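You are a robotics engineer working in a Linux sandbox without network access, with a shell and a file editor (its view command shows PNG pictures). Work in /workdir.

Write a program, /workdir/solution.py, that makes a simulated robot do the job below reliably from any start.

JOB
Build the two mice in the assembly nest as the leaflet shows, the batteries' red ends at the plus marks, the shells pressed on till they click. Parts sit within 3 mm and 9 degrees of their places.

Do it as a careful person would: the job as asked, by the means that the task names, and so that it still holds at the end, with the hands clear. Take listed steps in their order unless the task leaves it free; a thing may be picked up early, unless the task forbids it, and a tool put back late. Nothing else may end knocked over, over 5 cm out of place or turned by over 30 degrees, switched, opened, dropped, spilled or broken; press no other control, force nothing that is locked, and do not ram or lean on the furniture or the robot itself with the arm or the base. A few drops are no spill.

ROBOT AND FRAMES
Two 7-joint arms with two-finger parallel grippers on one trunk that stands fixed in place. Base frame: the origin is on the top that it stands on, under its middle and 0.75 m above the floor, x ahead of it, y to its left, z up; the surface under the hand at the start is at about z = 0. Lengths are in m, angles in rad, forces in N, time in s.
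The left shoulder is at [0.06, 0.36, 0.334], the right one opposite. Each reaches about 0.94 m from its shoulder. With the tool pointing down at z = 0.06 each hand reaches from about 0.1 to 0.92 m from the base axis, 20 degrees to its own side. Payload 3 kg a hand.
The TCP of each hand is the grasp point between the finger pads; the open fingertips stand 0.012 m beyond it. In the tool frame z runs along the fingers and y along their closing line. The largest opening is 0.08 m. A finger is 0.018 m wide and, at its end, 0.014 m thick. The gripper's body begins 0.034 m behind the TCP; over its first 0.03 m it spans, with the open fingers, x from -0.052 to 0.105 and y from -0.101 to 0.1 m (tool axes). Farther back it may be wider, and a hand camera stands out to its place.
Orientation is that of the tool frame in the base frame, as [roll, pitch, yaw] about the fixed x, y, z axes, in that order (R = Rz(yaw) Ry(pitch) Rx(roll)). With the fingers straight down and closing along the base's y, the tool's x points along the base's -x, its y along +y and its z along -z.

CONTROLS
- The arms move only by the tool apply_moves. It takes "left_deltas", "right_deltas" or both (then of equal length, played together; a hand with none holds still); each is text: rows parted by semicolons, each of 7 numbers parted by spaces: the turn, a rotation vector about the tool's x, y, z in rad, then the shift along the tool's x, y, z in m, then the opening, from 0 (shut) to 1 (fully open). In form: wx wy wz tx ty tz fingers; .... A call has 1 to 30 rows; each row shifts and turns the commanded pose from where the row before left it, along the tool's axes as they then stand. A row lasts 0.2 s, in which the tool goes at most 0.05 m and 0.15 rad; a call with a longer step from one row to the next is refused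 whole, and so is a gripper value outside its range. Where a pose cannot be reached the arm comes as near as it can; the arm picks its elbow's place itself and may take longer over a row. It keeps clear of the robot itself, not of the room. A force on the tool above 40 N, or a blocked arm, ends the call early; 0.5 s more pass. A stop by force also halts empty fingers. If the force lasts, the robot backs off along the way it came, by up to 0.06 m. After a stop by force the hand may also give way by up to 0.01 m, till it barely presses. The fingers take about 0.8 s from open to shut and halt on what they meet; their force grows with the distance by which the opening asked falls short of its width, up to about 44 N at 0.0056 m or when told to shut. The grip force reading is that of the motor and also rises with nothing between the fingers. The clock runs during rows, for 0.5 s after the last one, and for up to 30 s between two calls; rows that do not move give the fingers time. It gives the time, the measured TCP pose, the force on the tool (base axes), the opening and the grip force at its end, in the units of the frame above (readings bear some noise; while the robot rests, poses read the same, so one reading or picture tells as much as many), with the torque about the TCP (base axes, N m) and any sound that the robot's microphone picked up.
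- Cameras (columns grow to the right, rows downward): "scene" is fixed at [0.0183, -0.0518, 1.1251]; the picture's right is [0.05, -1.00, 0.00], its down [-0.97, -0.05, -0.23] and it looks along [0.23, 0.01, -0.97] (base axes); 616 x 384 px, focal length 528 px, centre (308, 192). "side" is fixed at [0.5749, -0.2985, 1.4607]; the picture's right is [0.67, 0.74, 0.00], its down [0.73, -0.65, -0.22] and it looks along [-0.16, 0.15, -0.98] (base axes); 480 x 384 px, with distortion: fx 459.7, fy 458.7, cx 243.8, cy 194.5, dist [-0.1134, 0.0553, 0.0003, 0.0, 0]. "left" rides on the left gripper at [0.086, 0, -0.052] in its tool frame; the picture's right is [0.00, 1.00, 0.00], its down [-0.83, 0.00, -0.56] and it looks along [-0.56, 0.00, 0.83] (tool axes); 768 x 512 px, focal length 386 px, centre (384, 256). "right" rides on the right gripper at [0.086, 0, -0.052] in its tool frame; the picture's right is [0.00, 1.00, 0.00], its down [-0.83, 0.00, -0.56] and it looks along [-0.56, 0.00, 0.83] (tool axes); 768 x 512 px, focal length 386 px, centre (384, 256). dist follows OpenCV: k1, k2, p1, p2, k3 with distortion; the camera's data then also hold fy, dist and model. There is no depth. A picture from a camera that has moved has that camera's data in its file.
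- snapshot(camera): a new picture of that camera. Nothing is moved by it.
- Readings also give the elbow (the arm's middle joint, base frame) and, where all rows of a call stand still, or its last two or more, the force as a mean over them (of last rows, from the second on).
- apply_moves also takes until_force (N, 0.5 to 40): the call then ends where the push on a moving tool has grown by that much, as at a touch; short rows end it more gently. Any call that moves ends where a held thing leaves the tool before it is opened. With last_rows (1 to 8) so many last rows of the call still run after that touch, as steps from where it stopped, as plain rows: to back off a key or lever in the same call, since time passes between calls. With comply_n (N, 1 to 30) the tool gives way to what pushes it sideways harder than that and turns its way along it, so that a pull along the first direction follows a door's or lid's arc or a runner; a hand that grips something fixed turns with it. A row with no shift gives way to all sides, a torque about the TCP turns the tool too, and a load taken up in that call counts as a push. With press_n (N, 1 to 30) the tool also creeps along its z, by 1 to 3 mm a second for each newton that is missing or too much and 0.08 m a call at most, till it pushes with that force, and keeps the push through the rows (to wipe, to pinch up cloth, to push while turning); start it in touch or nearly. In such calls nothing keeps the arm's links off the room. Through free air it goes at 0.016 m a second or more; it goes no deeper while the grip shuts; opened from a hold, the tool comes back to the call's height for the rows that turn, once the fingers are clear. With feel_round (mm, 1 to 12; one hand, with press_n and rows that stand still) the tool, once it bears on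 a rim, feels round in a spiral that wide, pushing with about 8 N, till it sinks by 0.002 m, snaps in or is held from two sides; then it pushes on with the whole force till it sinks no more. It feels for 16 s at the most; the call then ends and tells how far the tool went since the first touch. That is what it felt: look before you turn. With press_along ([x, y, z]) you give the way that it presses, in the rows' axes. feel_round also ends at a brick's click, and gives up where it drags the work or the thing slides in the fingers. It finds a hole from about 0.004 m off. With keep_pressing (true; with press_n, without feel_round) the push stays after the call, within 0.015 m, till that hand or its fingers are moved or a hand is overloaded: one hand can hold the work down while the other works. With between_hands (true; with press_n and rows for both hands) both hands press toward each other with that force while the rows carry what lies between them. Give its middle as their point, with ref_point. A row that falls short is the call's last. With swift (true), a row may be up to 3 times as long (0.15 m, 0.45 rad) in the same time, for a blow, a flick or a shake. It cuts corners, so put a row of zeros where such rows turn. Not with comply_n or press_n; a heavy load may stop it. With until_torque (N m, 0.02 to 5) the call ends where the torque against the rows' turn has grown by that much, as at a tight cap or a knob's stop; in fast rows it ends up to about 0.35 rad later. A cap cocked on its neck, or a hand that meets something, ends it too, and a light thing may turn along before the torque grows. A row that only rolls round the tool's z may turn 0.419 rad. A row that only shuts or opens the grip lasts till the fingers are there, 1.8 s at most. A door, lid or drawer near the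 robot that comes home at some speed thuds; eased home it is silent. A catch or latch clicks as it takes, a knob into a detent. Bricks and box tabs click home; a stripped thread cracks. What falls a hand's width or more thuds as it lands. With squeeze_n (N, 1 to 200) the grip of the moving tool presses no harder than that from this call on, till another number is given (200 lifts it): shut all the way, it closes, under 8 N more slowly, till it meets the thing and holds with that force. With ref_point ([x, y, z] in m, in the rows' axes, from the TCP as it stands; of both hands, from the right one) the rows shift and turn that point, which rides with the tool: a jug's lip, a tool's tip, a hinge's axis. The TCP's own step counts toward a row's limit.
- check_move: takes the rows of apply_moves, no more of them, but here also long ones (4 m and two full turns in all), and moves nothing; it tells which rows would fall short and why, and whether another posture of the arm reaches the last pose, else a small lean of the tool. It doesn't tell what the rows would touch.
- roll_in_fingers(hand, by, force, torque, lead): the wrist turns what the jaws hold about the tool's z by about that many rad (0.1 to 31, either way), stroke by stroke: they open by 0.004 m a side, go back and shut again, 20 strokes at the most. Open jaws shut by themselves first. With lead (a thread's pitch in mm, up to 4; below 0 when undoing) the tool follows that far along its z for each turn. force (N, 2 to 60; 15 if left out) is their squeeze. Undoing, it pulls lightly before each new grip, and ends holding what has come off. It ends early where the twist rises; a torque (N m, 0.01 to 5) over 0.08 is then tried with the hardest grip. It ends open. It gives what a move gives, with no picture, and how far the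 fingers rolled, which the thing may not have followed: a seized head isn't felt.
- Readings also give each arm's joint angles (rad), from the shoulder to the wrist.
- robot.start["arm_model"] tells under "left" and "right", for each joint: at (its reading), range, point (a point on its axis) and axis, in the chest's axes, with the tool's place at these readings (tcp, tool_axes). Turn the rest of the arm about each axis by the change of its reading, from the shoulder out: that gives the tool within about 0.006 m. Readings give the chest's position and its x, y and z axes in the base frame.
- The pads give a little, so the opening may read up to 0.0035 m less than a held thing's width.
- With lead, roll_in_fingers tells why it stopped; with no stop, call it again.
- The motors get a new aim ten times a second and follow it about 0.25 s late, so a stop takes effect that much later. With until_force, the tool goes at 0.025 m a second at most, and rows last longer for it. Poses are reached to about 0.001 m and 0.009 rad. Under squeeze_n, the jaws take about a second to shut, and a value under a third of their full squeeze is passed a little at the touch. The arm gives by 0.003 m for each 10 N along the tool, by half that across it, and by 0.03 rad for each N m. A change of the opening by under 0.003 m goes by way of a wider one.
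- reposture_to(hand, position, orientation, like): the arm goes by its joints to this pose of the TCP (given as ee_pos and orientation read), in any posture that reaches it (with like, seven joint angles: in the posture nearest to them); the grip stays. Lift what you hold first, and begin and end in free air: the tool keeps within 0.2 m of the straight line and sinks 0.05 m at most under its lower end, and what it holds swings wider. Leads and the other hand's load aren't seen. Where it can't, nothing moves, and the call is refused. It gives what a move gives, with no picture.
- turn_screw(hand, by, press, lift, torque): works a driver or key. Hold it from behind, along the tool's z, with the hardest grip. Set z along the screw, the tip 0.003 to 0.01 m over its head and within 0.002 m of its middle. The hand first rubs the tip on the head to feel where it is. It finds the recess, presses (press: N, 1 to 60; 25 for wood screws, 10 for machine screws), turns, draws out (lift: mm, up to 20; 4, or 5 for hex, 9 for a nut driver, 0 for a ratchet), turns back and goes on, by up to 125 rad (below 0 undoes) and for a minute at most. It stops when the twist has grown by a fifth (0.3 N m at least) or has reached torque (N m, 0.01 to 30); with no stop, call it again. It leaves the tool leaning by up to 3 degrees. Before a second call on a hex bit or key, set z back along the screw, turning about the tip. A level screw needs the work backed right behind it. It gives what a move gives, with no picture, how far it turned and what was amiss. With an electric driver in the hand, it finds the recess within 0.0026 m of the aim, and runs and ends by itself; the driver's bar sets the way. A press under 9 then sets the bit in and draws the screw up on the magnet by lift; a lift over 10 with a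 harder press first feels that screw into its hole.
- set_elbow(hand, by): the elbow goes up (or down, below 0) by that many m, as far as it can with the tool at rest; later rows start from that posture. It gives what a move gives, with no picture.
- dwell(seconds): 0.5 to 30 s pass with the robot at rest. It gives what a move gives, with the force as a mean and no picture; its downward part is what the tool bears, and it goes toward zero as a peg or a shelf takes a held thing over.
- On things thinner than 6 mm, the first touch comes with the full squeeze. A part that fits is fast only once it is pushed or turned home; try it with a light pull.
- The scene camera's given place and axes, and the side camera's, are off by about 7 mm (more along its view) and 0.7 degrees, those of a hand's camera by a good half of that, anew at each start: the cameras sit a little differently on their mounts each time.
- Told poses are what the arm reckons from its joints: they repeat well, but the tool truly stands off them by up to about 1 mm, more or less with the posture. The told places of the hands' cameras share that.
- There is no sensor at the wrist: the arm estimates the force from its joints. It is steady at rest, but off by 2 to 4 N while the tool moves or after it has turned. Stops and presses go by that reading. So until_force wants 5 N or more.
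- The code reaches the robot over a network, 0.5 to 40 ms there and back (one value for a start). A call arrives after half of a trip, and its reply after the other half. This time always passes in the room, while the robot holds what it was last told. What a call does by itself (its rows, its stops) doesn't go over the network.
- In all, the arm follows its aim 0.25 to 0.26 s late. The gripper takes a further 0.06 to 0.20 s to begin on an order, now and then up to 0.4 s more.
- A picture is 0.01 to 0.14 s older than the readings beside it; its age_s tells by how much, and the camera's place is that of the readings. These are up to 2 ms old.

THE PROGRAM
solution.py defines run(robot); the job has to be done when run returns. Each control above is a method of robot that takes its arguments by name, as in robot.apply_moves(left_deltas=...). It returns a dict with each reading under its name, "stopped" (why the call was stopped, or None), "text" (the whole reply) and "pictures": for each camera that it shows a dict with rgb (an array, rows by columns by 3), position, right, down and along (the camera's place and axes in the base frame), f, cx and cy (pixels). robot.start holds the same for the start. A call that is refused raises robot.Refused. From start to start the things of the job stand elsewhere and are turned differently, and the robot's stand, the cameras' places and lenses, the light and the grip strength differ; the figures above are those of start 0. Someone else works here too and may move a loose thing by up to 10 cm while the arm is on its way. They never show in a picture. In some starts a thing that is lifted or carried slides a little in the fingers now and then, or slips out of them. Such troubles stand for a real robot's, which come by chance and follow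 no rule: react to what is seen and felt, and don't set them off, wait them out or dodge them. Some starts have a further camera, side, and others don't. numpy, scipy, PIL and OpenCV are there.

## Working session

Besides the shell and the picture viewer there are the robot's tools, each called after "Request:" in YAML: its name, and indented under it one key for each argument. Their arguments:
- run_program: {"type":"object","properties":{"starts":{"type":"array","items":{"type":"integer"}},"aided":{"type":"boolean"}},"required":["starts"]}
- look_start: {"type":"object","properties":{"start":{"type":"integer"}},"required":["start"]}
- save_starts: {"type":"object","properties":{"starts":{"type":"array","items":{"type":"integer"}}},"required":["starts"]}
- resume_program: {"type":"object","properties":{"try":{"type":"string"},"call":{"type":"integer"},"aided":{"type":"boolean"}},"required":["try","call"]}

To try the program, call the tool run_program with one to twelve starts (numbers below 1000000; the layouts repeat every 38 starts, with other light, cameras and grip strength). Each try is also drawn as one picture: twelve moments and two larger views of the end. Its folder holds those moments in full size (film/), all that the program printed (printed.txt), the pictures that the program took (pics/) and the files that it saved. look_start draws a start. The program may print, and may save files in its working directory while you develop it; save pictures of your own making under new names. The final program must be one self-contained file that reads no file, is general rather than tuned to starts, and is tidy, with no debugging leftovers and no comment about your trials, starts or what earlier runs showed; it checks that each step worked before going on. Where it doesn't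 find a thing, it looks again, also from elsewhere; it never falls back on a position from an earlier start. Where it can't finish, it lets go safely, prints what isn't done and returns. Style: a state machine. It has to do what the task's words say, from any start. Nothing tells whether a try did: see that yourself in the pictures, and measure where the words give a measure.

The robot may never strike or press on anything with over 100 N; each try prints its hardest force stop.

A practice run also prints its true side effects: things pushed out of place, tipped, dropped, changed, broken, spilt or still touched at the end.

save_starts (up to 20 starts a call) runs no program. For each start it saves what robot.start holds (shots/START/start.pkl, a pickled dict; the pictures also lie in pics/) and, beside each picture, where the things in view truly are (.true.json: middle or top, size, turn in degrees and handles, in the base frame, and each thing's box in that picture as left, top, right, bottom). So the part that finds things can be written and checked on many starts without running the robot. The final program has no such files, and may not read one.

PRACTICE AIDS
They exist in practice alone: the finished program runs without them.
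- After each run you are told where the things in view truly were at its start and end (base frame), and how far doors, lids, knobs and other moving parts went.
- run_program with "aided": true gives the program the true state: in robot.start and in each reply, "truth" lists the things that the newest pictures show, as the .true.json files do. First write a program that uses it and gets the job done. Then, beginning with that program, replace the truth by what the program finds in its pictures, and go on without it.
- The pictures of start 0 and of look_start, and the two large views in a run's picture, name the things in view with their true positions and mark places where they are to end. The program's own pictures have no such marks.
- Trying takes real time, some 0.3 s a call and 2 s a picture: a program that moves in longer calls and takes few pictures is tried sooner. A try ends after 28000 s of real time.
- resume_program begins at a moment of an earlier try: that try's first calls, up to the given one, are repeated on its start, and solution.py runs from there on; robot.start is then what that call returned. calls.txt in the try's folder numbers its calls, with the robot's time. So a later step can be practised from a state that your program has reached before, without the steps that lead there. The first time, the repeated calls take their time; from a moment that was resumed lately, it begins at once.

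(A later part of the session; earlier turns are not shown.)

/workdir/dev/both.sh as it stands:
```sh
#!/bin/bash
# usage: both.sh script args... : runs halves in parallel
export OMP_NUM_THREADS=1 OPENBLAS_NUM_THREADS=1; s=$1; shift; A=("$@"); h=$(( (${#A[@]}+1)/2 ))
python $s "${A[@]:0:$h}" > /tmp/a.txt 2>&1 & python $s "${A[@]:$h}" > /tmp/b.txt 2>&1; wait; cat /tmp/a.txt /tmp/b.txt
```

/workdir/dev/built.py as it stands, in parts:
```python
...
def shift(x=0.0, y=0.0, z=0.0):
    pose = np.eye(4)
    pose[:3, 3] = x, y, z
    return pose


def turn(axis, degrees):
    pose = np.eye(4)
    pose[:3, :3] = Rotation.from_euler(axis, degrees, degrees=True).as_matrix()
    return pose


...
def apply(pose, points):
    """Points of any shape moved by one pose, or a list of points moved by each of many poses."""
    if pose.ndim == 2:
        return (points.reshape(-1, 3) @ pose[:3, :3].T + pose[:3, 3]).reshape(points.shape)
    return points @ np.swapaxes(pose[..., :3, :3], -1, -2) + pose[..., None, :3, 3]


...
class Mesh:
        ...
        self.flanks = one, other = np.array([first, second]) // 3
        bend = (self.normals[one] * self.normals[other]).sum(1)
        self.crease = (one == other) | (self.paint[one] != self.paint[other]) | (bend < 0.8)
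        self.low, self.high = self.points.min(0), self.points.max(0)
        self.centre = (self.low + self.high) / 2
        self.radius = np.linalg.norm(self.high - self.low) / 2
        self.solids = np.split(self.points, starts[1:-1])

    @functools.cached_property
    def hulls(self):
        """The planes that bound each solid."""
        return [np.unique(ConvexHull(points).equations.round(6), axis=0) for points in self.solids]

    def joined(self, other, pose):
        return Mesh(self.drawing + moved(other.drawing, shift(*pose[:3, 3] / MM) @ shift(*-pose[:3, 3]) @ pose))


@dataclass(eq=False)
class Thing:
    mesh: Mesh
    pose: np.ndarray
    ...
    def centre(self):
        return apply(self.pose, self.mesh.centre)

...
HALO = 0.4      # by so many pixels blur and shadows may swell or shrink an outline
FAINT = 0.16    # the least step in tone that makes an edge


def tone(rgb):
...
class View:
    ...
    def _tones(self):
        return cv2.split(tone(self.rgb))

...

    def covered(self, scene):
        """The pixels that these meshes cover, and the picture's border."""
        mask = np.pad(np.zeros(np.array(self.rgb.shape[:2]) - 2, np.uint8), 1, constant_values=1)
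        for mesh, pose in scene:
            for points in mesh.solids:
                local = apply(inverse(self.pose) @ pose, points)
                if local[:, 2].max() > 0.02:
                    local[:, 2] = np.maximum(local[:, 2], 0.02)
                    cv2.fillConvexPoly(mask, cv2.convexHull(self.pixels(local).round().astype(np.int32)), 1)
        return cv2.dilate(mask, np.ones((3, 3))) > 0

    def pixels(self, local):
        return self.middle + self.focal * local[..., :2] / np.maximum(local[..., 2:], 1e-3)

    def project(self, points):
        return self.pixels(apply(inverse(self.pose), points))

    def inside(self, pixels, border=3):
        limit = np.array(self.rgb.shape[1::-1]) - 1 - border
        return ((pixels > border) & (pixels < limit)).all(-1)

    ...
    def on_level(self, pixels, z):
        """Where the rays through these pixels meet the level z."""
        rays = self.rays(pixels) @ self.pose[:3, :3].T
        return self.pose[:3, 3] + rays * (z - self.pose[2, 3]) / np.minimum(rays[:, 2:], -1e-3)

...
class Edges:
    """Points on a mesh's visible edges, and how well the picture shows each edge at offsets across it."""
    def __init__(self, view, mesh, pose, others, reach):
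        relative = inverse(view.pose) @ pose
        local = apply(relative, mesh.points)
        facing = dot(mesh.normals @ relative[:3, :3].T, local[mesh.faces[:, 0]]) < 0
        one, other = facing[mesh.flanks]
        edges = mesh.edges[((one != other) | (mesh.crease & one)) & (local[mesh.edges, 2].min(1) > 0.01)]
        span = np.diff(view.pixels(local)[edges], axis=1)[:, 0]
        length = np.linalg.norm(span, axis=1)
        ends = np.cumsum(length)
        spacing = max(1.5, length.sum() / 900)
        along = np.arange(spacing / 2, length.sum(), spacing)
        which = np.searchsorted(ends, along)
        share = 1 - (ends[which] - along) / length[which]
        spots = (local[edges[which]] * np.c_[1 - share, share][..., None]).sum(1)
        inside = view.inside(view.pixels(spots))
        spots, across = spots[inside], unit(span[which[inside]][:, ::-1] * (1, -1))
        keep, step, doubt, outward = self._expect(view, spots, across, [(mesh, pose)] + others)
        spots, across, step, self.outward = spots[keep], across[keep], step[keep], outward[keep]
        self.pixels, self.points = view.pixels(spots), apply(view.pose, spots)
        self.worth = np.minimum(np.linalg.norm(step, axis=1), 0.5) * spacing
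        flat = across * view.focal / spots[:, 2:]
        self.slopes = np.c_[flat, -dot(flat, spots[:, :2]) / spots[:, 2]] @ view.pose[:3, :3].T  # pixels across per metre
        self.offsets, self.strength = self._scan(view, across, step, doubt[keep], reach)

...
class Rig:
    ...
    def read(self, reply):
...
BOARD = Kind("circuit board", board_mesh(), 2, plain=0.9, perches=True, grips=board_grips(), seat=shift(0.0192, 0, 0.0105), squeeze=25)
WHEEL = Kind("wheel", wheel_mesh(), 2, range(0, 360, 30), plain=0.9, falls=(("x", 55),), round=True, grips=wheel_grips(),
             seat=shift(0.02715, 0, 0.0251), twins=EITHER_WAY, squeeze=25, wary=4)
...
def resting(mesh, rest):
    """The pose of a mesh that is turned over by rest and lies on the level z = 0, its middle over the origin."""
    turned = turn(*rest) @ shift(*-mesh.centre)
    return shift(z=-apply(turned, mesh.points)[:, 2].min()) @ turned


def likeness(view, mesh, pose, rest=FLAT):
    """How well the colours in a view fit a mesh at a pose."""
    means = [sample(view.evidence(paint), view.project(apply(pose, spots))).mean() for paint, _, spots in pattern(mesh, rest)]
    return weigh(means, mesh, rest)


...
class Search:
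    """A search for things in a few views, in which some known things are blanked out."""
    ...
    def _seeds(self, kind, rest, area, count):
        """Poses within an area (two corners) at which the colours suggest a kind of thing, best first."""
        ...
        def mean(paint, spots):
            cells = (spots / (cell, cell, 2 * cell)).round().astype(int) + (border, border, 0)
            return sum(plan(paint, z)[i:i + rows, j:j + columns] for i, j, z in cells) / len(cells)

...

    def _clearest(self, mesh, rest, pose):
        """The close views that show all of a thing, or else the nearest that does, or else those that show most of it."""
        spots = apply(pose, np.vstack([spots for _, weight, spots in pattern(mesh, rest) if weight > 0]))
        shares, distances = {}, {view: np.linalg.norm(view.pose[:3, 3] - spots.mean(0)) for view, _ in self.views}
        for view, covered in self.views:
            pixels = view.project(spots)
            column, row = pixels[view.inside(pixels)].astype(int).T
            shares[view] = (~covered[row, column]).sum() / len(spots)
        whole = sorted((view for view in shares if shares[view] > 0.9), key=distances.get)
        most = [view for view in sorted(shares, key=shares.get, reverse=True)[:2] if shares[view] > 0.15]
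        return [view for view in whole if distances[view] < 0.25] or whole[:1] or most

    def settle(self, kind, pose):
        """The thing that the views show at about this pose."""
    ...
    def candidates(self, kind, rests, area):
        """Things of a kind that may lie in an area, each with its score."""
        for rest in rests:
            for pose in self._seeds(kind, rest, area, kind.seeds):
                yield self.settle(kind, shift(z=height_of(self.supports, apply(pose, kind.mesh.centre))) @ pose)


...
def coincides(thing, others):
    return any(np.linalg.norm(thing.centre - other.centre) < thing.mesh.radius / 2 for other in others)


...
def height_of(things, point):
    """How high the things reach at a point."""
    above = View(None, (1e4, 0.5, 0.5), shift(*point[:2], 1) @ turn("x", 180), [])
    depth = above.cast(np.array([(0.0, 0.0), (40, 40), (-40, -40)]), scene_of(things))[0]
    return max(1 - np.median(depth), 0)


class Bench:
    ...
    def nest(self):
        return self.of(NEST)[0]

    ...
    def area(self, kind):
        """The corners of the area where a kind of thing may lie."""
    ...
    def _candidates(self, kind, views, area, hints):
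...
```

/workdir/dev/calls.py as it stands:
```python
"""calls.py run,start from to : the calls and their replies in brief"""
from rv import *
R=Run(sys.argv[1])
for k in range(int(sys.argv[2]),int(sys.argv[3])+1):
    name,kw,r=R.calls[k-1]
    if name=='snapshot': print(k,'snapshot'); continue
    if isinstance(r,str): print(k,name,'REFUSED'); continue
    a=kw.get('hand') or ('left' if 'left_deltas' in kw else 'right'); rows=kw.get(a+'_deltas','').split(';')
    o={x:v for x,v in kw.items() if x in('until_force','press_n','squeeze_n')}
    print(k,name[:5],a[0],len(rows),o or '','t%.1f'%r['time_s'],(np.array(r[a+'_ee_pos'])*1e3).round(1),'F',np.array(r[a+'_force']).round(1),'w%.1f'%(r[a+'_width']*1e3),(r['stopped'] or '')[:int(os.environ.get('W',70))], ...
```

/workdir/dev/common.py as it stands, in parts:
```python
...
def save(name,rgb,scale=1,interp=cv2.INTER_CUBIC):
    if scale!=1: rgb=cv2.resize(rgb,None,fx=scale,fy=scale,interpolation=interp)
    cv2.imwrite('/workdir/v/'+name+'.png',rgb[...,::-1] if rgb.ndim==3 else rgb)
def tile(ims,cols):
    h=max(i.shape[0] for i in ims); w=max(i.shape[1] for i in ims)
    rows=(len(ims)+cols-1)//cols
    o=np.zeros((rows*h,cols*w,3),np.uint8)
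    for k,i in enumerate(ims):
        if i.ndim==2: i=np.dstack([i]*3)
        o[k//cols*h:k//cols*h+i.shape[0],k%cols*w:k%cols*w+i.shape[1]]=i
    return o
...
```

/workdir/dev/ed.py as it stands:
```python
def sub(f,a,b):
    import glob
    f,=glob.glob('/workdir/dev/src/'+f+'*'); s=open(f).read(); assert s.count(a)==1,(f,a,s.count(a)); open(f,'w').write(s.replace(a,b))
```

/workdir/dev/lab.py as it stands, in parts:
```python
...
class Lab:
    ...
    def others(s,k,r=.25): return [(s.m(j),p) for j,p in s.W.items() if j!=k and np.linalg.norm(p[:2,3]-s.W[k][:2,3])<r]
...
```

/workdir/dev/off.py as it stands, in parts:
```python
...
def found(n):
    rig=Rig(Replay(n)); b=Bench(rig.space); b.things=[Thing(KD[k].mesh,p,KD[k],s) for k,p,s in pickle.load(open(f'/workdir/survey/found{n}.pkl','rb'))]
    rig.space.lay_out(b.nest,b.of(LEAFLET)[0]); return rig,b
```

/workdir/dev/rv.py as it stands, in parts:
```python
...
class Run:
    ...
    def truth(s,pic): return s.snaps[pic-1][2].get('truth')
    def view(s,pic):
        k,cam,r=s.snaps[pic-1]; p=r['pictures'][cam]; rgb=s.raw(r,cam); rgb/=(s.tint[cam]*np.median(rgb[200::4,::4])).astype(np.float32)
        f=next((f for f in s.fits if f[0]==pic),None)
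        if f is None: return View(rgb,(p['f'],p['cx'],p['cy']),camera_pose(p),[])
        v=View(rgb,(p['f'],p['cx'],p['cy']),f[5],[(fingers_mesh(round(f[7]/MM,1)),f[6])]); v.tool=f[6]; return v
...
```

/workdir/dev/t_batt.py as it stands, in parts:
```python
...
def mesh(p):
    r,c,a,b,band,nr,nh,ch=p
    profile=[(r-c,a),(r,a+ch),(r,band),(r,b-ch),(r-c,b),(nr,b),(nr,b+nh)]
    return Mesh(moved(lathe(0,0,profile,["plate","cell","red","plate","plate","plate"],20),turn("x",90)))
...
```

```bash
cd /workdir/dev; cat > t_wheel0.py <<'EOF'
"""collect pictures with a fallen thing in view: /workdir/cases/fall_<word>.pkl"""
from rv import *
import re
def cases(runs,word,name):
    out=[]
    for r in runs:
        R=Run(r); L=open(R.dir+'/trace.txt').read()
        if 'LET FALL '+word not in L: continue
        L=L.split('LET FALL '+word)[1]
        for pic in [int(x) for x in re.findall(r'found.* pic (\d+)',L)]:
            v=R.view(pic); T=[t for t in R.truth(pic) if t['name']==name and t['centre'][2]<.0245]
            if T and v.inside(v.project(np.array([T[0]['centre']])),20)[0]: out.append((r,pic,R,T[0]))
    return out
if __name__=='__main__':
    ims=[]
    for r,pic,R,t in cases(['27,380','27,381','27,382','27,383'],'wheel','scroll wheel'):
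        v=R.view(pic); c=np.array(t['centre']); d=np.linalg.norm(v.pose[:3,3]-c)
        if v.covered(v.fingers)[tuple(v.project(c[None])[0].astype(int)[::-1])]: continue
        s=Search([v],[],[]); rest=FLAT if c[2]>.009 else ('x',55)
        best=max((s.settle(WHEEL,shift(*c)@turn('z',y)@turn(*rest)) for y in range(0,360,30)),key=lambda t:t.score)
        print(r,pic,'d %.0f'%(d*1e3),'%.2f'%best.score,'like %.2f'%likeness(v,WHEEL.mesh,best.pose,rest),((best.centre-c)*1e3).round(1))
EOF
OMP_NUM_THREADS=1 python t_wheel0.py
```

```text
27,380 55 d 193 0.97 like 0.11 [ 0.8 -0.4 -0.1]
27,380 56 d 225 0.98 like 0.12 [ 0.2  0.4 -0.1]
27,380 57 d 233 1.00 like 0.14 [ 0.5  0.1 -0.1]
27,380 58 d 201 0.93 like 0.07 [ 0.5  0.2 -0.1]
27,380 59 d 209 0.93 like 0.08 [ 0.3  0.  -0.1]
27,380 60 d 304 0.92 like 0.09 [-0.  -0.3 -0. ]
27,380 61 d 232 0.95 like 0.11 [ 0.8  0.1 -0.1]
27,380 62 d 242 0.74 like 0.13 [ 3.5 -0.  -0. ]
27,380 63 d 326 0.95 like 0.08 [ 0.3 -0.3 -0. ]
27,380 64 d 206 0.92 like 0.05 [ 0.4 -0.1 -0.1]
27,380 65 d 215 0.95 like 0.07 [ 0.2 -0.1 -0.1]
27,380 66 d 308 0.96 like 0.09 [-0.1 -0.2 -0. ]
27,380 67 d 225 0.97 like 0.11 [ 0.3  0.1 -0.1]
27,380 68 d 232 0.95 like 0.11 [ 0.4  0.  -0. ]
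27,380 69 d 190 0.99 like 0.13 [ 0.3 -0.1 -0.1]
27,380 70 d 199 0.94 like 0.11 [ 0.3  0.1 -0.1]
27,380 71 d 197 0.94 like 0.08 [ 0.2 -0.2 -0.1]
27,380 72 d 206 0.96 like 0.11 [ 0.4 -0.1 -0.1]
27,380 73 d 301 0.88 like 0.08 [ 0.  -0.4 -0. ]
27,380 74 d 201 0.94 like 0.08 [ 0.2  0.1 -0.1]
27,380 75 d 210 0.95 like 0.08 [ 0.2 -0.  -0.1]
27,380 76 d 305 0.93 like 0.09 [ 0.2 -0.3 -0. ]
27,380 77 d 233 0.95 like 0.10 [ 0.6  0.4 -0.1]
27,380 78 d 241 0.90 like 0.08 [ 0.3 -0.1 -0.1]
27,380 79 d 190 0.99 like 0.13 [ 0.7 -0.5 -0.1]
27,380 80 d 200 0.98 like 0.14 [ 0.8 -0.  -0.1]
27,380 81 d 297 0.94 like 0.10 [ 0.2 -0.2 -0. ]
27,380 82 d 195 0.91 like 0.08 [ 0.3 -0.  -0.1]
27,380 83 d 204 0.96 like 0.10 [ 0.3 -0.  -0.1]
27,380 84 d 300 0.96 like 0.11 [-0.1 -0.2 -0. ]
27,380 85 d 326 0.89 like 0.08 [ 0.3 -0.2 -0. ]
27,380 86 d 297 0.94 like 0.11 [ 0.2 -0.2 -0. ]
27,380 87 d 183 1.02 like 0.16 [ 0.5 -0.1 -0.1]
27,380 88 d 194 0.99 like 0.13 [ 0.3 -0.2 -0.1]
27,380 89 d 293 0.96 like 0.11 [-0.  -0.5 -0. ]
27,380 90 d 320 0.94 like 0.08 [ 0.7 -0.3 -0. ]
27,380 91 d 321 0.92 like 0.09 [ 0.8 -0.4 -0. ]
27,380 93 d 281 0.48 like 0.03 [ 0.1 -1.8  0. ]
27,380 94 d 356 0.94 like 0.07 [ 0.  -0.8 -0. ]
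27,380 95 d 184 0.94 like 0.11 [ 0.4 -0.1 -0.1]
27,380 96 d 194 0.96 like 0.10 [ 0.6 -0.  -0.1]
27,380 97 d 293 0.94 like 0.10 [ 0.4 -0.6 -0. ]
27,380 98 d 292 0.92 like 0.10 [ 0.7 -0.7 -0. ]
27,380 99 d 351 0.95 like 0.14 [ 1.5 -0.1 -0. ]
27,380 100 d 205 0.97 like 0.09 [ 0.4 -0.2 -0.1]
27,381 55 d 190 0.89 like 0.23 [-0.5 -0.8 -0. ]
27,381 56 d 199 0.83 like 0.21 [ 0.1 -0.8  0. ]
27,381 57 d 209 0.84 like 0.20 [-2.3 -4.2  0. ]
27,381 58 d 302 0.77 like 0.11 [-0.4 -1.   0. ]
27,381 61 d 349 0.83 like 0.15 [ 0.2 -0.9  0. ]
27,381 62 d 290 0.95 like 0.25 [-0.3 -1.1 -0. ]
27,381 65 d 322 0.82 like 0.11 [-0.3 -1.2  0. ]
27,381 66 d 248 0.82 like 0.18 [ 0.7 -1.2  0. ]
27,381 67 d 256 0.48 like 0.13 [ 2.2 -3.1  0. ]
27,381 68 d 336 0.77 like 0.11 [-0.2 -1.   0. ]
27,381 73 d 326 0.78 like 0.10 [-0.2 -1.4  0. ]
27,381 88 d 367 0.61 like 0.08 [ 1.6 -3.8  0. ]
27,381 89 d 381 0.87 like 0.11 [ 0.7 -1.3  0. ]
27,381 90 d 210 0.89 like 0.22 [-0.1 -1.1  0. ]
27,381 91 d 218 0.85 like 0.21 [-0.2 -1.1  0. ]
27,381 94 d 376 0.86 like 0.12 [-0.2 -0.9  0. ]
27,381 95 d 309 0.82 like 0.20 [ 0.2 -1.3  0. ]
27,381 96 d 216 0.92 like 0.21 [ 0.  -0.9  0. ]
27,381 97 d 225 0.48 like 0.12 [ 1.3 -3.1  0. ]
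27,381 98 d 313 0.75 like 0.13 [ 0.3 -1.   0. ]
27,381 104 d 353 0.73 like 0.10 [ 0.4 -1.4  0. ]
27,381 111 d 324 0.92 like 0.17 [ 1.7 -0.7  0. ]
27,381 117 d 219 0.72 like 0.00 [ 0.6 -0.2 -0. ]
27,381 118 d 311 0.87 like 0.18 [ 1.3 -0.6  0. ]
27,381 119 d 397 1.03 like 0.20 [ 1.8  0.4 -0. ]
27,381 121 d 216 0.73 like 0.00 [ 0.6 -0.6 -0. ]
27,381 122 d 308 0.92 like 0.20 [ 1.5 -0.4  0. ]
27,381 124 d 220 1.14 like 0.29 [ 0.9 -0.3 -0. ]
27,381 125 d 227 1.08 like 0.29 [ 0.8 -0.  -0. ]
27,381 126 d 315 0.90 like 0.14 [ 1.5 -0.3 -0. ]
27,381 130 d 208 0.86 like 0.15 [ 0.7 -0.6  0. ]
27,382 43 d 178 1.17 like 0.28 [-0.4 -0.   0. ]
27,382 44 d 210 1.12 like 0.31 [-0.  -0.7 -0. ]
27,382 45 d 218 1.15 like 0.31 [-0.2 -0.2 -0. ]
27,383 43 d 190 1.10 like 0.25 [-1.2 -0.2  0. ]
27,383 44 d 211 1.08 like 0.30 [-1.4 -1.   0. ]
27,383 45 d 219 1.04 like 0.27 [-1.2 -1.   0. ]
27,383 46 d 310 1.00 like 0.27 [-2.6 -0.9  0. ]
27,383 49 d 230 0.81 like 0.25 [-0.5 -0.8  0. ]
27,383 50 d 237 0.88 like 0.25 [-0.5 -0.5  0. ]
27,383 53 d 240 0.82 like 0.12 [-2.8 -1.3  0. ]
27,383 63 d 328 0.74 like 0.13 [-1.3  0.1  0. ]
27,383 67 d 243 0.85 like 0.26 [-1.3 -0.9  0. ]
27,383 68 d 249 0.77 like 0.18 [-2.1  3.   0. ]
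27,383 69 d 333 0.78 like 0.19 [-3.  -1.3  0. ]
27,383 71 d 242 1.06 like 0.27 [-1.4 -1.5  0. ]
27,383 72 d 250 0.98 like 0.24 [-1.7 -1.6  0. ]
27,383 77 d 281 0.63 like 0.20 [ 0.1 -0.1 -0. ]
27,383 78 d 356 0.81 like 0.19 [-3.  -1.7  0. ]
27,383 83 d 277 0.76 like 0.23 [-3.  -1.4  0. ]
27,383 84 d 353 0.76 like 0.25 [-1.   0.5  0. ]
27,383 85 d 333 0.80 like 0.18 [-3.2 -1.3  0. ]
27,383 86 d 239 0.86 like 0.23 [-0.2 -1.3  0. ]
```

```bash
cd /workdir/dev; cat > /tmp/t.py <<'EOF'
import sys; sys.path.insert(0,'/workdir/dev')
from rv import *
ims=[]
for r,pic in (('27,380',56),('27,381',56),('27,382',44),('27,383',46)):
    R=Run(r); v=R.view(pic)
    light=cv2.GaussianBlur(v._tones[0],(0,0),1)
    s=cv2.Sobel(light,-1,1,0)**2+cv2.Sobel(light,-1,0,1)**2
    c=12*np.median(s); d=s/(s+max(c,0.05)); print(np.median(s))
    ims.append(cv2.resize((255*np.clip(v.rgb/2.3,0,1)**.7).astype(np.uint8),(600,400),interpolation=cv2.INTER_AREA))
    ims.append(cv2.resize(np.dstack([(255*d).astype(np.uint8)]*3),(600,400),interpolation=cv2.INTER_AREA))
save('rv',tile(ims,2))
EOF
OMP_NUM_THREADS=1 python /tmp/t.py; grep -n -A10 "def nest_mesh" src/b_models.py
```

```text
0.012338555
0.010004699
0.0057535293
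0.025760744
97:def nest_mesh():
98-    solids = loft([level(oblong(0, 0, 159.8 - cut, 229.6 - cut), z) for cut, z in ((0, 0), (0, 7), (2, 8))], "plate")
99-    for y in (-55, 55):
100-        solids += box(0, y, 91.8, 31.7, 8, 19.6, "black")
101-        for x, out in itertools.product((45.8, -45.6), (-1, 1)):
102-            solids += lathe(x, y + out * (25 if x > 0 else 26.5), [(3.9, 8), (3.9, 24.6), (1.8, 27.8)], "cream", 10)
103-    return Mesh(solids)
104-
105-
106-def holder_mesh():
107-    return Mesh(box(0, 0, 80, 170, 0, 11.8, "slate") + fork(0, 5.3, 11.8, 24.1, "hole") + fork(0, -5.3, 11.8, 24.1, "hole"))
```

View /workdir/v/rv.png

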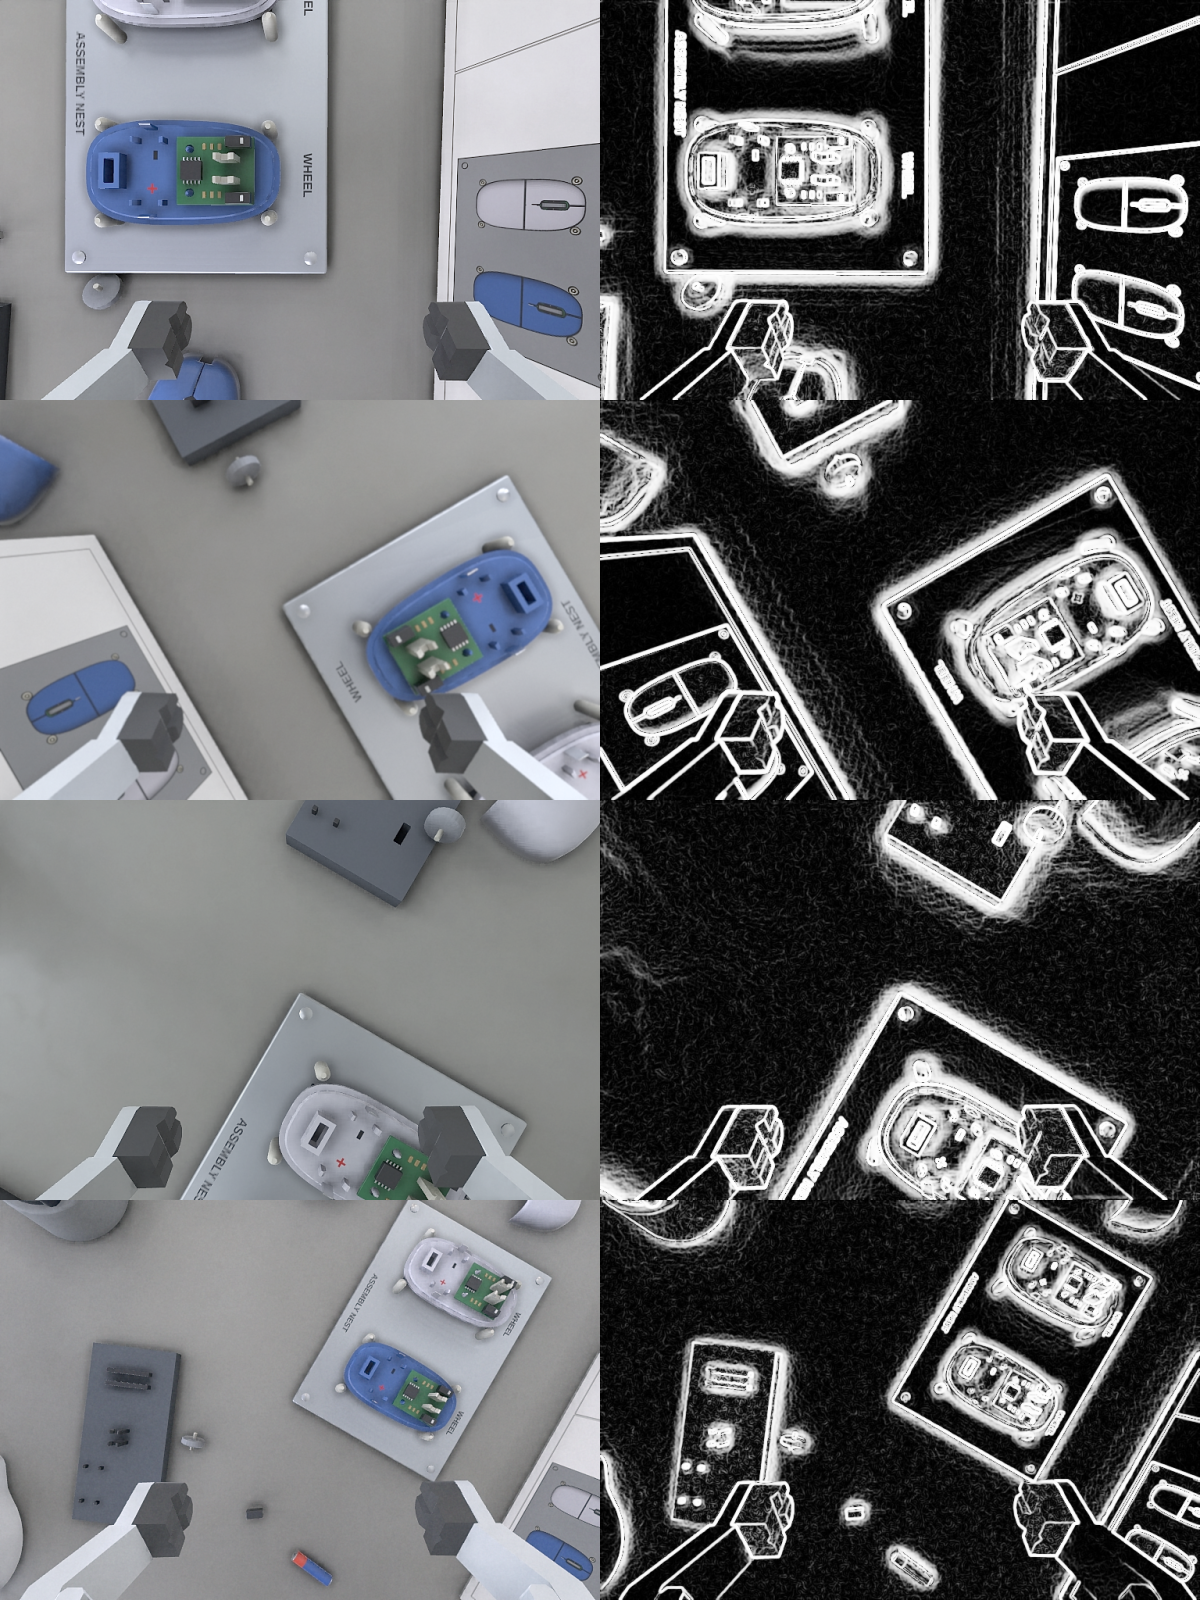

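```bash
cd /workdir/dev; cat > e1.py <<'EOF'
from ed import sub
sub('c_','''    def covered(self, scene):
''','''    @functools.cached_property
    def grain(self):
        """For each of the BEARINGS and each pixel, how much plainer an edge close by runs across that bearing than across the others."""
        light = cv2.GaussianBlur(self._tones[0], (0, 0), 0.8)
        right, down = cv2.Sobel(light, -1, 1, 0), cv2.Sobel(light, -1, 0, 1)
        steepness = right ** 2 + down ** 2 + 1e-9
        plain = steepness / (steepness + 20 * np.median(steepness))
        planes = np.array([cv2.dilate(plain * ((right * x + down * y) ** 2 / steepness) ** 6, np.ones((3, 3))) for x, y in BEARINGS.tolist()])
        return planes - planes.mean(0)

    def covered(self, scene):
''')
sub('c_','''FAINT = 0.16    # the least step in tone that makes an edge
''','''FAINT = 0.16    # the least step in tone that makes an edge
BEARINGS = np.array([turn("z", angle)[:2, 0] for angle in range(0, 180, 18)])
''')
sub('c_','''        self.pixels, self.points = view.pixels(spots), apply(view.pose, spots)
''','''        self.pixels, self.points, self.across = view.pixels(spots), apply(view.pose, spots), across
''')
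sub('h_','''    def _clearest(self, mesh, rest, pose):''','''    def _traces(self, kind, rest, area, count, tile=48, border=96):
        """Poses within an area at which the edges in the first view suggest a kind of thing, best first."""
        (view, covered), mesh, lying = self.views[0], kind.mesh, resting(kind.mesh, rest)
        grain = np.pad(view.grain * ~covered, ((0, 0), (border, border), (border, border)))
        height, peaks = apply(lying, mesh.centre)[2], []
        for middle in np.mgrid[tile:covered.shape[1]:2 * tile, tile:covered.shape[0]:2 * tile].reshape(2, -1).T:
            spot = view.on_level(middle[None], height)[0]
            if np.abs(np.clip(spot[:2], *area) - spot[:2]).max() > 0.04 or np.linalg.norm(spot - view.pose[:3, 3]) > 0.4:
                continue
            for turned in (turn("z", yaw) @ lying for yaw in range(0, 180 if rest is FLAT else 360, 20)):
                edges = Edges(view, mesh, shift(*spot[:2]) @ turned, [], 1)
                marks = np.c_[np.abs(edges.across @ BEARINGS.T).argmax(1), edges.pixels.round() + border - tile].astype(int)[::2]
                if len(marks) > 10:
                    match = np.mean([grain[k, j:j + 2 * tile:2, i:i + 2 * tile:2] for k, i, j in marks], axis=0)
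                    peaks.append((match.max(), middle - tile + 2 * np.array(np.unravel_index(match.argmax(), match.shape))[::-1], turned))
        seeds = []
        for _, pixel, turned in sorted(peaks, key=lambda peak: -peak[0])[:20 * count]:
            ground = height_of(self.supports, view.on_level(pixel[None], height + 0.005)[0])
            spot = view.on_level(pixel[None], height + ground)[0, :2]
            if (np.clip(spot, *area) == spot).all() and sum(np.linalg.norm(spot - seed[:2, 3]) < mesh.radius for seed in seeds) < 2:
                seeds.append(shift(*spot) @ turned)
        return seeds[:count]

    def _clearest(self, mesh, rest, pose):''')
sub('h_','''            for pose in self._seeds(kind, rest, area, kind.seeds):''','''            for pose in (self._traces if kind is WHEEL else self._seeds)(kind, rest, area, kind.seeds):''')
sub('g_','''range(0, 360, 30), plain=0.9, falls''','''seeds=8, plain=0.9, falls''')
EOF
python e1.py; cat > t_wheel.py <<'EOF'
from t_wheel0 import *
def bench_for(R,n,pic):
    rig,b=found(n%38); T=R.truth(pic)
    for k in [*BASES.values(),BOARD]:
        for t in b.of(k): b.things.remove(t); b.built.append(t)
    for c,k in BASES.items(): b.mice[c]=Thing(k.mesh.joined(BOARD.mesh,BOARD.seat),b.nest.pose@k.seat,k)
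    return b
for r in sys.argv[1:]:
  C=cases([r],'wheel','scroll wheel'); 
  for _,pic,R,t in C[:3]+C[3::6]:
    v=R.view(pic); c=np.array(t['centre']); d=np.linalg.norm(v.pose[:3,3]-c)
    if v.covered(v.fingers)[tuple(v.project(c[None])[0].astype(int)[::-1])] or d>.33: continue
    b=bench_for(R,int(r.split(',')[1]),pic); b.upset.add(WHEEL); t0=time.time()
    W=b.of(WHEEL); b.things=[x for x in b.things if x not in W]; p=v.on_level(v.middle[None],0)[0][:2]
    F=b._candidates(WHEEL,[v],np.clip(b.area(WHEEL),p-.25,p+.25),[])
    good=[f for f in F if np.linalg.norm(f.centre-c)<.004]; bad=[f for f in F if np.linalg.norm(f.centre-c)>.012 and not coincides(f,W) and abs(f.centre[2]-.045)>.001]
    bad.sort(key=lambda f:-f.score)
    print(r,pic,'d%.0f %.0fs'%(d*1e3,time.time()-t0),'true %.2f'%max([f.score for f in good],default=0),'#%s'%[i for i,f in enumerate(F) if f in good],'false',['%.2f'%f.score for f in bad[:3]],((bad[0].centre-b.nest.pose[:3,3])*1e3).round() if bad else '')
EOF
./both.sh t_wheel.py 27,380 27,382 27,381 27,383
```

```text
27,380 55 d193 7s true 0.97 #[12, 13] false ['0.46', '0.45', '0.34'] [ 35. -63.  48.]
27,380 56 d225 8s true 0.98 #[4, 9, 12, 13] false ['0.19', '0.19', '0.19'] [ 32. -43.  40.]
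27,380 57 d233 6s true 1.00 #[6, 9, 12, 13] false ['0.68', '0.31', '0.24'] [-14.  32.  36.]
27,380 58 d201 7s true 0.96 #[5, 12, 13] false ['0.40', '0.40', '0.38'] [-38.  44.  50.]
27,380 64 d206 7s true 0.95 #[9, 12, 13] false ['0.45', '0.44', '0.40'] [32. 38. 42.]
27,380 70 d199 7s true 0.94 #[12, 13] false ['0.46', '0.39', '0.39'] [-39.  37.  49.]
27,380 76 d305 5s true 0.93 #[12] false ['0.51', '0.48', '0.45'] [-39.  45.  48.]
27,380 82 d195 7s true 0.91 #[7, 12, 13] false ['0.42', '0.39', '0.38'] [-37.  46.  48.]
27,380 88 d194 6s true 0.99 #[12, 13] false ['0.56', '0.37', '0.26'] [-74.   9.  19.]
27,380 95 d184 6s true 0.94 #[12, 13] false ['0.40', '0.38', '0.27'] [-38.  41.  42.]
27,382 43 d178 6s true 1.16 #[4, 11] false ['0.60', '0.42', '0.40'] [-70. 114.  21.]
27,382 44 d210 6s true 1.09 #[4, 5, 12] false ['0.52', '0.29', '0.29'] [-40.  53.  48.]
27,382 45 d218 6s true 1.13 #[4, 7, 15] false ['0.57', '0.54', '0.28'] [-70. 104.  21.]
27,381 55 d190 6s true 0.24 #[19] false ['0.55', '0.36', '0.26'] [  76. -112.   14.]
27,381 56 d199 7s true 0.83 #[5, 6, 12, 13] false ['0.52', '0.22', '0.18'] [  72. -108.   21.]
27,381 57 d209 6s true 0.00 #[] false ['0.49', '0.47', '0.35'] [ 205. -232.   11.]
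27,381 58 d302 5s true 0.00 #[] false ['0.43', '0.43', '0.34'] [-30.  47.  47.]
27,381 126 d315 5s true 0.88 #[7] false ['0.52', '0.49', '0.41'] [34. 51. 40.]
27,383 43 d190 6s true 1.08 #[4, 13, 17] false ['0.36', '0.29', '0.26'] [ -56. -222.    8.]
27,383 44 d211 6s true 1.02 #[4] false ['0.52', '0.36', '0.36'] [-74.  -0.  19.]
27,383 45 d219 6s true 1.05 #[4, 9, 15] false ['0.55', '0.40', '0.36'] [-74.  12.  19.]
27,383 46 d310 5s true 1.06 #[4] false ['0.54', '0.47', '0.39'] [33. 47. 46.]
27,383 68 d249 6s true 0.99 #[4, 6] false ['0.44', '0.42', '0.41'] [-69. -25.  19.]
27,383 83 d277 6s true 1.08 #[6] false ['0.76', '0.66', '0.63'] [32. 82. 19.]
```

```bash
cd /workdir/dev; cat > /tmp/t.py <<'EOF'
import sys; sys.argv=sys.argv[:1]; sys.path.insert(0,'/workdir/dev')
from t_wheel import *
r='27,381'
for _,pic,R,t in cases([r],'wheel','scroll wheel')[:4]:
    v=R.view(pic); c=np.array(t['centre']); b=bench_for(R,381,pic); p=v.on_level(v.middle[None],0)[0][:2]
    W=b.of(WHEEL); b.things=[x for x in b.things if x not in W]
    sup=b.of(NEST,HOLDER)+list(b.mice.values()); s=Search([v],[t for t in b.things+b.space.stands if t not in sup],sup)
    print(pic,'covered',s.views[0][1][tuple(v.project(c[None])[0].astype(int)[::-1])],v.project(c[None]))
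    seeds=s._traces(WHEEL,FLAT,np.array([p-.25,p+.25]),40)
    print([(i,((q[:2,3]-c[:2])*1e3).round(),round(s.settle(WHEEL,q).score,2)) for i,q in enumerate(seeds) if np.linalg.norm(q[:2,3]-c[:2])<.012])
EOF
OMP_NUM_THREADS=1 python /tmp/t.py
```

```text
55 covered False [[383.4  260.98]]
[(7, array([1., 5.]), np.float64(0.15)), (30, array([-1.,  4.]), np.float64(0.37))]
56 covered False [[312.57  91.94]]
[(1, array([0., 4.]), np.float64(0.83)), (2, array([-2.,  0.]), np.float64(0.63))]
57 covered False [[314.54 107.27]]
[(23, array([-2.,  1.]), np.float64(0.86)), (26, array([-2.,  3.]), np.float64(0.18))]
58 covered False [[340.75 152.19]]
[(25, array([1., 6.]), np.float64(0.16)), (37, array([-7., -8.]), np.float64(0.29))]
```

```bash
cd /workdir/dev; cat > e1.py <<'EOF'
from ed import sub
sub('h_','''match = np.mean([grain[k, j:j + 2 * tile:2, i:i + 2 * tile:2] for k, i, j in marks], axis=0)''','''match = np.average([grain[k, j:j + 2 * tile:2, i:i + 2 * tile:2] for k, i, j in marks], 0, edges.worth[::2])''')
EOF
python e1.py; OMP_NUM_THREADS=1 python /tmp/t.py; cat > /tmp/t2.py <<'EOF'
import sys; sys.path.insert(0,'/workdir/dev')
from rv import *
R=Run('27,381'); ims=[]
for pic in (55,57):
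    v=R.view(pic); c=np.array([.424,-.105,.01]); x,y=v.project(c[None])[0].astype(int)
    light = cv2.GaussianBlur(v._tones[0], (0, 0), 0.8); s=cv2.Sobel(light, -1, 1, 0)**2+cv2.Sobel(light, -1, 0, 1)**2
    f=lambda a:cv2.resize(np.dstack([np.clip(a[y-45:y+45,x-45:x+45]*255,0,255).astype(np.uint8)]*3),(300,300),interpolation=cv2.INTER_NEAREST)
    ims+=[f(.5+light*.5),f(s/(s+20*np.median(s))),f(.5+v._tones[1]*1.5),f(.5-cv2.Laplacian(cv2.GaussianBlur(v._tones[0], (0, 0), 1.5),-1)*8)]
save('rv',tile(ims,4))
EOF
python /tmp/t2.py
```

```text
55 covered False [[383.4  260.98]]
[(4, array([-1.,  0.]), np.float64(0.9)), (23, array([ 3., -2.]), np.float64(0.2))]
56 covered False [[312.57  91.94]]
[(0, array([-2.,  0.]), np.float64(0.63)), (2, array([0., 0.]), np.float64(0.83))]
57 covered False [[314.54 107.27]]
[]
58 covered False [[340.75 152.19]]
[(21, array([-7., -8.]), np.float64(0.29))]
```

View /workdir/v/rv.png

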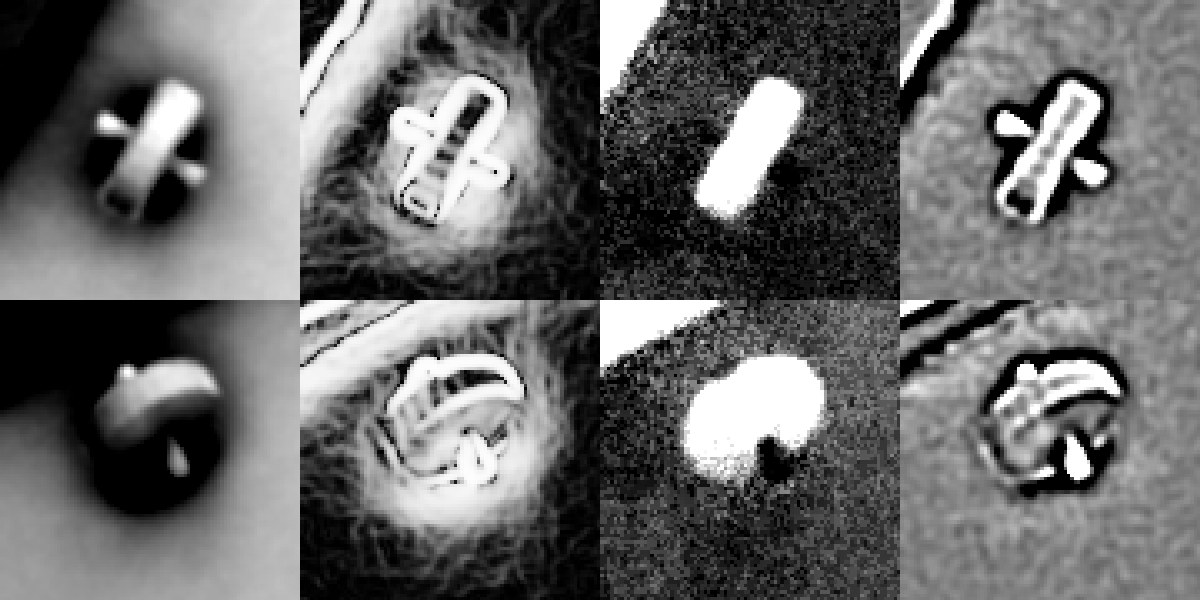

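```bash
cd /workdir/dev; cat > e1.py <<'EOF'
from ed import sub
sub('c_','''        light = cv2.GaussianBlur(self._tones[0], (0, 0), 0.8)
        right, down = cv2.Sobel(light, -1, 1, 0), cv2.Sobel(light, -1, 0, 1)
        steepness = right ** 2 + down ** 2 + 1e-9
        plain = steepness / (steepness + 20 * np.median(steepness))
        planes = np.array([cv2.dilate(plain * ((right * x + down * y) ** 2 / steepness) ** 6, np.ones((3, 3))) for x, y in BEARINGS.tolist()])
        return planes - planes.mean(0)
''','''        planes = 0
        for plane, blur in zip(self._tones, (0.8, 1.3)):
            sharp = cv2.GaussianBlur(plane, (0, 0), blur) - cv2.GaussianBlur(plane, (0, 0), 3 * blur)
            right, down = cv2.Sobel(sharp, -1, 1, 0), cv2.Sobel(sharp, -1, 0, 1)
            steepness = right ** 2 + down ** 2 + 1e-9
            plain = steepness / (steepness + 20 * np.median(steepness))
            planes = np.maximum(planes, [plain * ((right * x + down * y) ** 2 / steepness) ** 6 for x, y in BEARINGS.tolist()])
        planes = np.array([cv2.dilate(plane, np.ones((3, 3))) for plane in planes])
        return planes - planes.mean(0)
''')
sub('g_','seeds=8, plain=0.9, falls','seeds=10, least=0.68, plain=0.8, falls')
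EOF
python e1.py; OMP_NUM_THREADS=1 python /tmp/t.py;./both.sh t_wheel.py 27,380 27,382 27,381 27,383 | cut -c1-100
```

```text
55 covered False [[383.4  260.98]]
[(4, array([-1., -1.]), np.float64(0.91)), (5, array([-1.,  0.]), np.float64(0.9))]
56 covered False [[312.57  91.94]]
[(0, array([-0., -1.]), np.float64(0.83)), (3, array([-2.,  0.]), np.float64(0.63))]
57 covered False [[314.54 107.27]]
[(3, array([-3., -5.]), np.float64(0.86)), (12, array([-5., -5.]), np.float64(0.6))]
58 covered False [[340.75 152.19]]
[(14, array([-2.,  1.]), np.float64(0.39))]
27,380 55 d193 7s true 0.97 #[14, 15] false ['0.60', '0.35', '0.25'] [ 63. -61.  18.]
27,380 56 d225 7s true 0.98 #[4, 14, 15] false ['0.42', '0.37', '0.28'] [ -53. -106.   19.]
27,380 57 d233 7s true 1.00 #[4, 11, 14, 15] false ['0.61', '0.38', '0.34'] [-29.  36.  36.]
27,380 58 d201 7s true 0.96 #[4, 5, 14, 15] false ['0.71', '0.46', '0.46'] [-33.  32.  41.]
27,380 64 d206 8s true 0.95 #[4, 5, 14, 15] false ['0.45', '0.43', '0.36'] [36. 37. 39.]
27,380 70 d199 8s true 0.94 #[14, 15] false ['0.44', '0.42', '0.39'] [-43.  46.  41.]
27,380 76 d305 6s true 0.93 #[14] false ['0.63', '0.55', '0.51'] [-68.  96.  16.]
27,380 82 d195 9s true 0.91 #[4, 14, 15] false ['0.65', '0.46', '0.42'] [-36.  36.  34.]
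27,380 88 d194 8s true 0.99 #[14, 15] false ['0.67', '0.66', '0.43'] [-38.  32.  34.]
27,380 95 d184 8s true 0.94 #[14, 15] false ['0.54', '0.43', '0.43'] [-71.   9.  19.]
27,382 43 d178 7s true 1.16 #[4] false ['0.85', '0.63', '0.56'] [ 16. 290.  11.]
27,382 44 d210 8s true 1.08 #[4, 5, 14] false ['0.55', '0.55', '0.50'] [-76.   6.  19.]
27,382 45 d218 8s true 1.13 #[4, 5] false ['0.55', '0.51', '0.51'] [-75.  13.  19.]
27,381 55 d190 7s true 0.91 #[8, 9] false ['0.71', '0.37', '0.32'] [  71. -115.   15.]
27,381 56 d199 7s true 0.83 #[4, 7, 17, 21] false ['0.45', '0.40', '0.16'] [ 168. -209.   11.]
27,381 57 d209 7s true 0.54 #[16, 19] false ['0.55', '0.40', '0.35'] [-60. -55.  21.]
27,381 58 d302 6s true 0.40 #[16, 18] false ['0.63', '0.57', '0.54'] [ 254. -241.   11.]
27,381 126 d315 6s true 0.88 #[11] false ['0.72', '0.53', '0.53'] [30. 53. 42.]
27,383 43 d190 7s true 1.08 #[4] false ['0.77', '0.72', '0.37'] [-183. -289.   22.]
27,383 44 d211 7s true 1.02 #[4] false ['0.61', '0.50', '0.43'] [-10.  25.  40.]
27,383 45 d219 8s true 1.05 #[4, 13] false ['0.80', '0.72', '0.40'] [-35.  33.  36.]
27,383 46 d310 6s true 1.06 #[8] false ['0.66', '0.64', '0.63'] [66. 53. 18.]
27,383 68 d249 7s true 0.99 #[4, 8] false ['0.49', '0.46', '0.39'] [-69. -18.  19.]
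27,383 83 d277 8s true 1.08 #[4] false ['0.67', '0.54', '0.50'] [14. 90. 20.]
```

```bash
cd /workdir/dev; grep -n -B6 -A14 "Setback in SHOVE" ../runs/027_start17/trace.txt | cut -c1-260; python calls.py 27,17 425 445 | cut -c1-220;  grep -n -B8 -A10 "met something" ../runs/027_start17/trace.txt | cut -c1-230
```

```text
295-EXAMINE call 421 t 927 blue button shell
296-   found blue button shell 1.37 pic 80
297-PLAN call 425 t 938 blue button shell
298-   shove right [-61.1 -22.2   0. ] [ 681.8 -344.1   15. ] [ 0.5  0.1 -0.9] 0.024948059096587493
299-SHOVE call 425 t 945 blue button shell
300-   call 435 apply_moves stopped in row 1 (right hand): the force on the tool passed its limit at 40 N (the readings are from after the stop); the commanded pose is now the measured one None
301:>> Setback in SHOVE: the right arm was stopped: stopped in row 1 (right hand): the force on the tool passed its limit at 40 N (the readings are from after the stop); the commanded pose is now the measured one
302-RECOVER call 435 t 965 blue button shell
303-CHOOSE call 436 t 966 
304-EXAMINE call 437 t 969 blue button shell
305-   found blue button shell 1.40 pic 81
306-PLAN call 445 t 984 blue button shell
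307-   pick right grip 0 cost 0.0 total 1.3 gap 12 [ 589.7 -372.9   15.1] ['blue'] [ 0.   0.4 -0.   2.3  0.   0.5  1. ] truth-est [ 0.3 -0.1 -0.1] tilt 0/0
308-GRASP call 445 t 986 blue button shell
309-   refit blue button shell [ 0.4 -0.2 -0.1 -0.  -0.1  0.3] 0.46 pic 82 truth-est [ 0.1  0.2 -0.1] tilt 0/0
310-INSPECT call 456 t 1004 blue button shell
311-   grip [-0.6  0.1 -0.1] [0.2 0.7 0.1] moved 0.9 score 0.47 w 55.6 pic 83 truth-est [-0.   0.5  0.3] tilt 0/0
312-   put blue cost 0.9 [ 374.8 -114.8   40.2] [ 0.9  0.1 -0.2  2.7  0.   0.3  0.7]
313-ALIGN call 457 t 1008 blue button shell
314-   grip [ 0.1 -0.   0.2] [-0.2  0.5 -0.1] moved 0.6 score 0.50 w 55.6 pic 84 truth-est [ 0.3 -0.5  0.7] tilt 2/2
315-   refit blue base [-0.1  0.5 -0.3  0.3 -0.1  0.2] 0.55 pic 84 truth-est [ 0.1 -0.7 -9.7] tilt 0/1
425 snapshot
426 apply r 3 {'squeeze_n': 200} t739.5 [ 601.  -392.6   93. ] F [0.7 0.  2.5] w24.8   
427 repos r 1  t742.0 [ 624.8 -543.2  148.8] F [1.  2.9 2.7] w24.8   
428 repos r 1  t743.6 [ 485.  -586.7  136.2] F [1.7 0.9 2.2] w24.8   
429 repos r 1  t745.3 [ 370.1 -593.9  220. ] F [1.9 1.7 2.5] w24.8   
430 repos r 1  t746.8 [ 552.8 -521.   182.9] F [0.4 0.1 2. ] w24.8   
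431 repos r 1  t748.2 [ 681.9 -343.7   87.1] F [0.5 1.1 1.6] w24.8   
432 apply r 5 {'until_force': 10} t750.8 [ 681.9 -343.8   45.5] F [ 0.5 -0.3  0.7] w24.8   
433 apply r 10 {'until_force': 7} t753.3 [ 681.8 -344.2   15.2] F [-1.3 -0.3  0.7] w24.8   
434 apply r 19 {'until_force': 10} t757.6 [ 621.9 -366.1   15.2] F [2.6 1.3 3. ] w25.0   
435 apply r 1  t758.6 [ 623.5 -365.2   15. ] F [-0.5 -0.4 -0.5] w24.8 stopped in row 1 (right hand): the force on the tool passed its limit   
436 apply r 6  t760.3 [ 623.6 -365.7   84. ] F [-0.2 -0.2 -0.6] w24.8   
437 apply r 3 {'squeeze_n': 200} t762.0 [ 623.6 -365.7   84. ] F [ 0.  -0.3 -0.6] w80.0   
438 repos r 1  t765.0 [ 550.2 -370.5  169.1] F [ 0.5 -0.3 -0.3] w80.0   
439 repos r 1  t766.4 [ 452.4 -383.6  209. ] F [ 0.9 -0.1  0.4] w80.0   
440 repos r 1  t768.1 [ 453.2 -449.9  153.3] F [-0.2 -0.3  1.6] w80.0   
441 repos r 1  t769.7 [ 461.1 -498.2  130.7] F [0.3 1.2 0.8] w80.0   
442 repos r 1  t771.6 [ 485.3 -573.5  186.7] F [ 0.8  1.3 -0.6] w80.0   
443 repos r 1  t773.8 [ 550.  -504.3  174.8] F [0.6 0.1 0.8] w80.0   
444 repos r 1  t775.2 [ 577.4 -407.6   92.3] F [ 0.7 -0.5  2. ] w80.0   
445 snapshot
19-RELEASE call 41 t 128 battery
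20-CHOOSE call 44 t 131 
21-EXAMINE call 45 t 132 circuit board
22-   found circuit board 1.39 pic 12
23-PLAN call 49 t 138 circuit board
24-   pick right grip 21 cost 0.0 total 7.6 gap 6 [438.9  -5.8  15.9] [] [ 0.8  0.3 -0.   2.3  0.   0.5  1.4] truth-est [ 0.1 -0.2  1.1] tilt 0/0
25-GRASP call 49 t 140 circuit board
26-   refit circuit board [-0.4  0.1  0.   0.1 -0.1 -0.2] 0.79 pic 13 truth-est [-0.2  0.1  1. ] tilt 0/0
27:>> Setback in GRASP: the fingers met something 3 mm above the circuit board
28-RECOVER call 57 t 154 circuit board
29-CHOOSE call 58 t 155 
30-EXAMINE call 59 t 156 circuit board
31-   found circuit board 1.40 pic 14
32-PLAN call 65 t 166 circuit board
33-   pick left grip 24 cost 0.6 total 7.4 gap 12 [439.1  -6.   16. ] [] [ 0.7  0.4  0.   2.2 -0.   0.8  0.1] truth-est [-0.1  0.   1. ] tilt 0/0
34-GRASP call 65 t 167 circuit board
35-   refit circuit board [-0.4 -0.1  0.   0.  -0.1  0. ] 0.73 pic 15 truth-est [-0.5  0.2  1. ] tilt 0/0
36-INSPECT call 74 t 180 circuit board
37-   grip [-0.2  0.1 -0. ] [-0.4 -0.2 -0.3] moved 0.4 score 0.69 w 14.1 pic 16 truth-est [-0.6  0.   0.2] tilt 0/0
```

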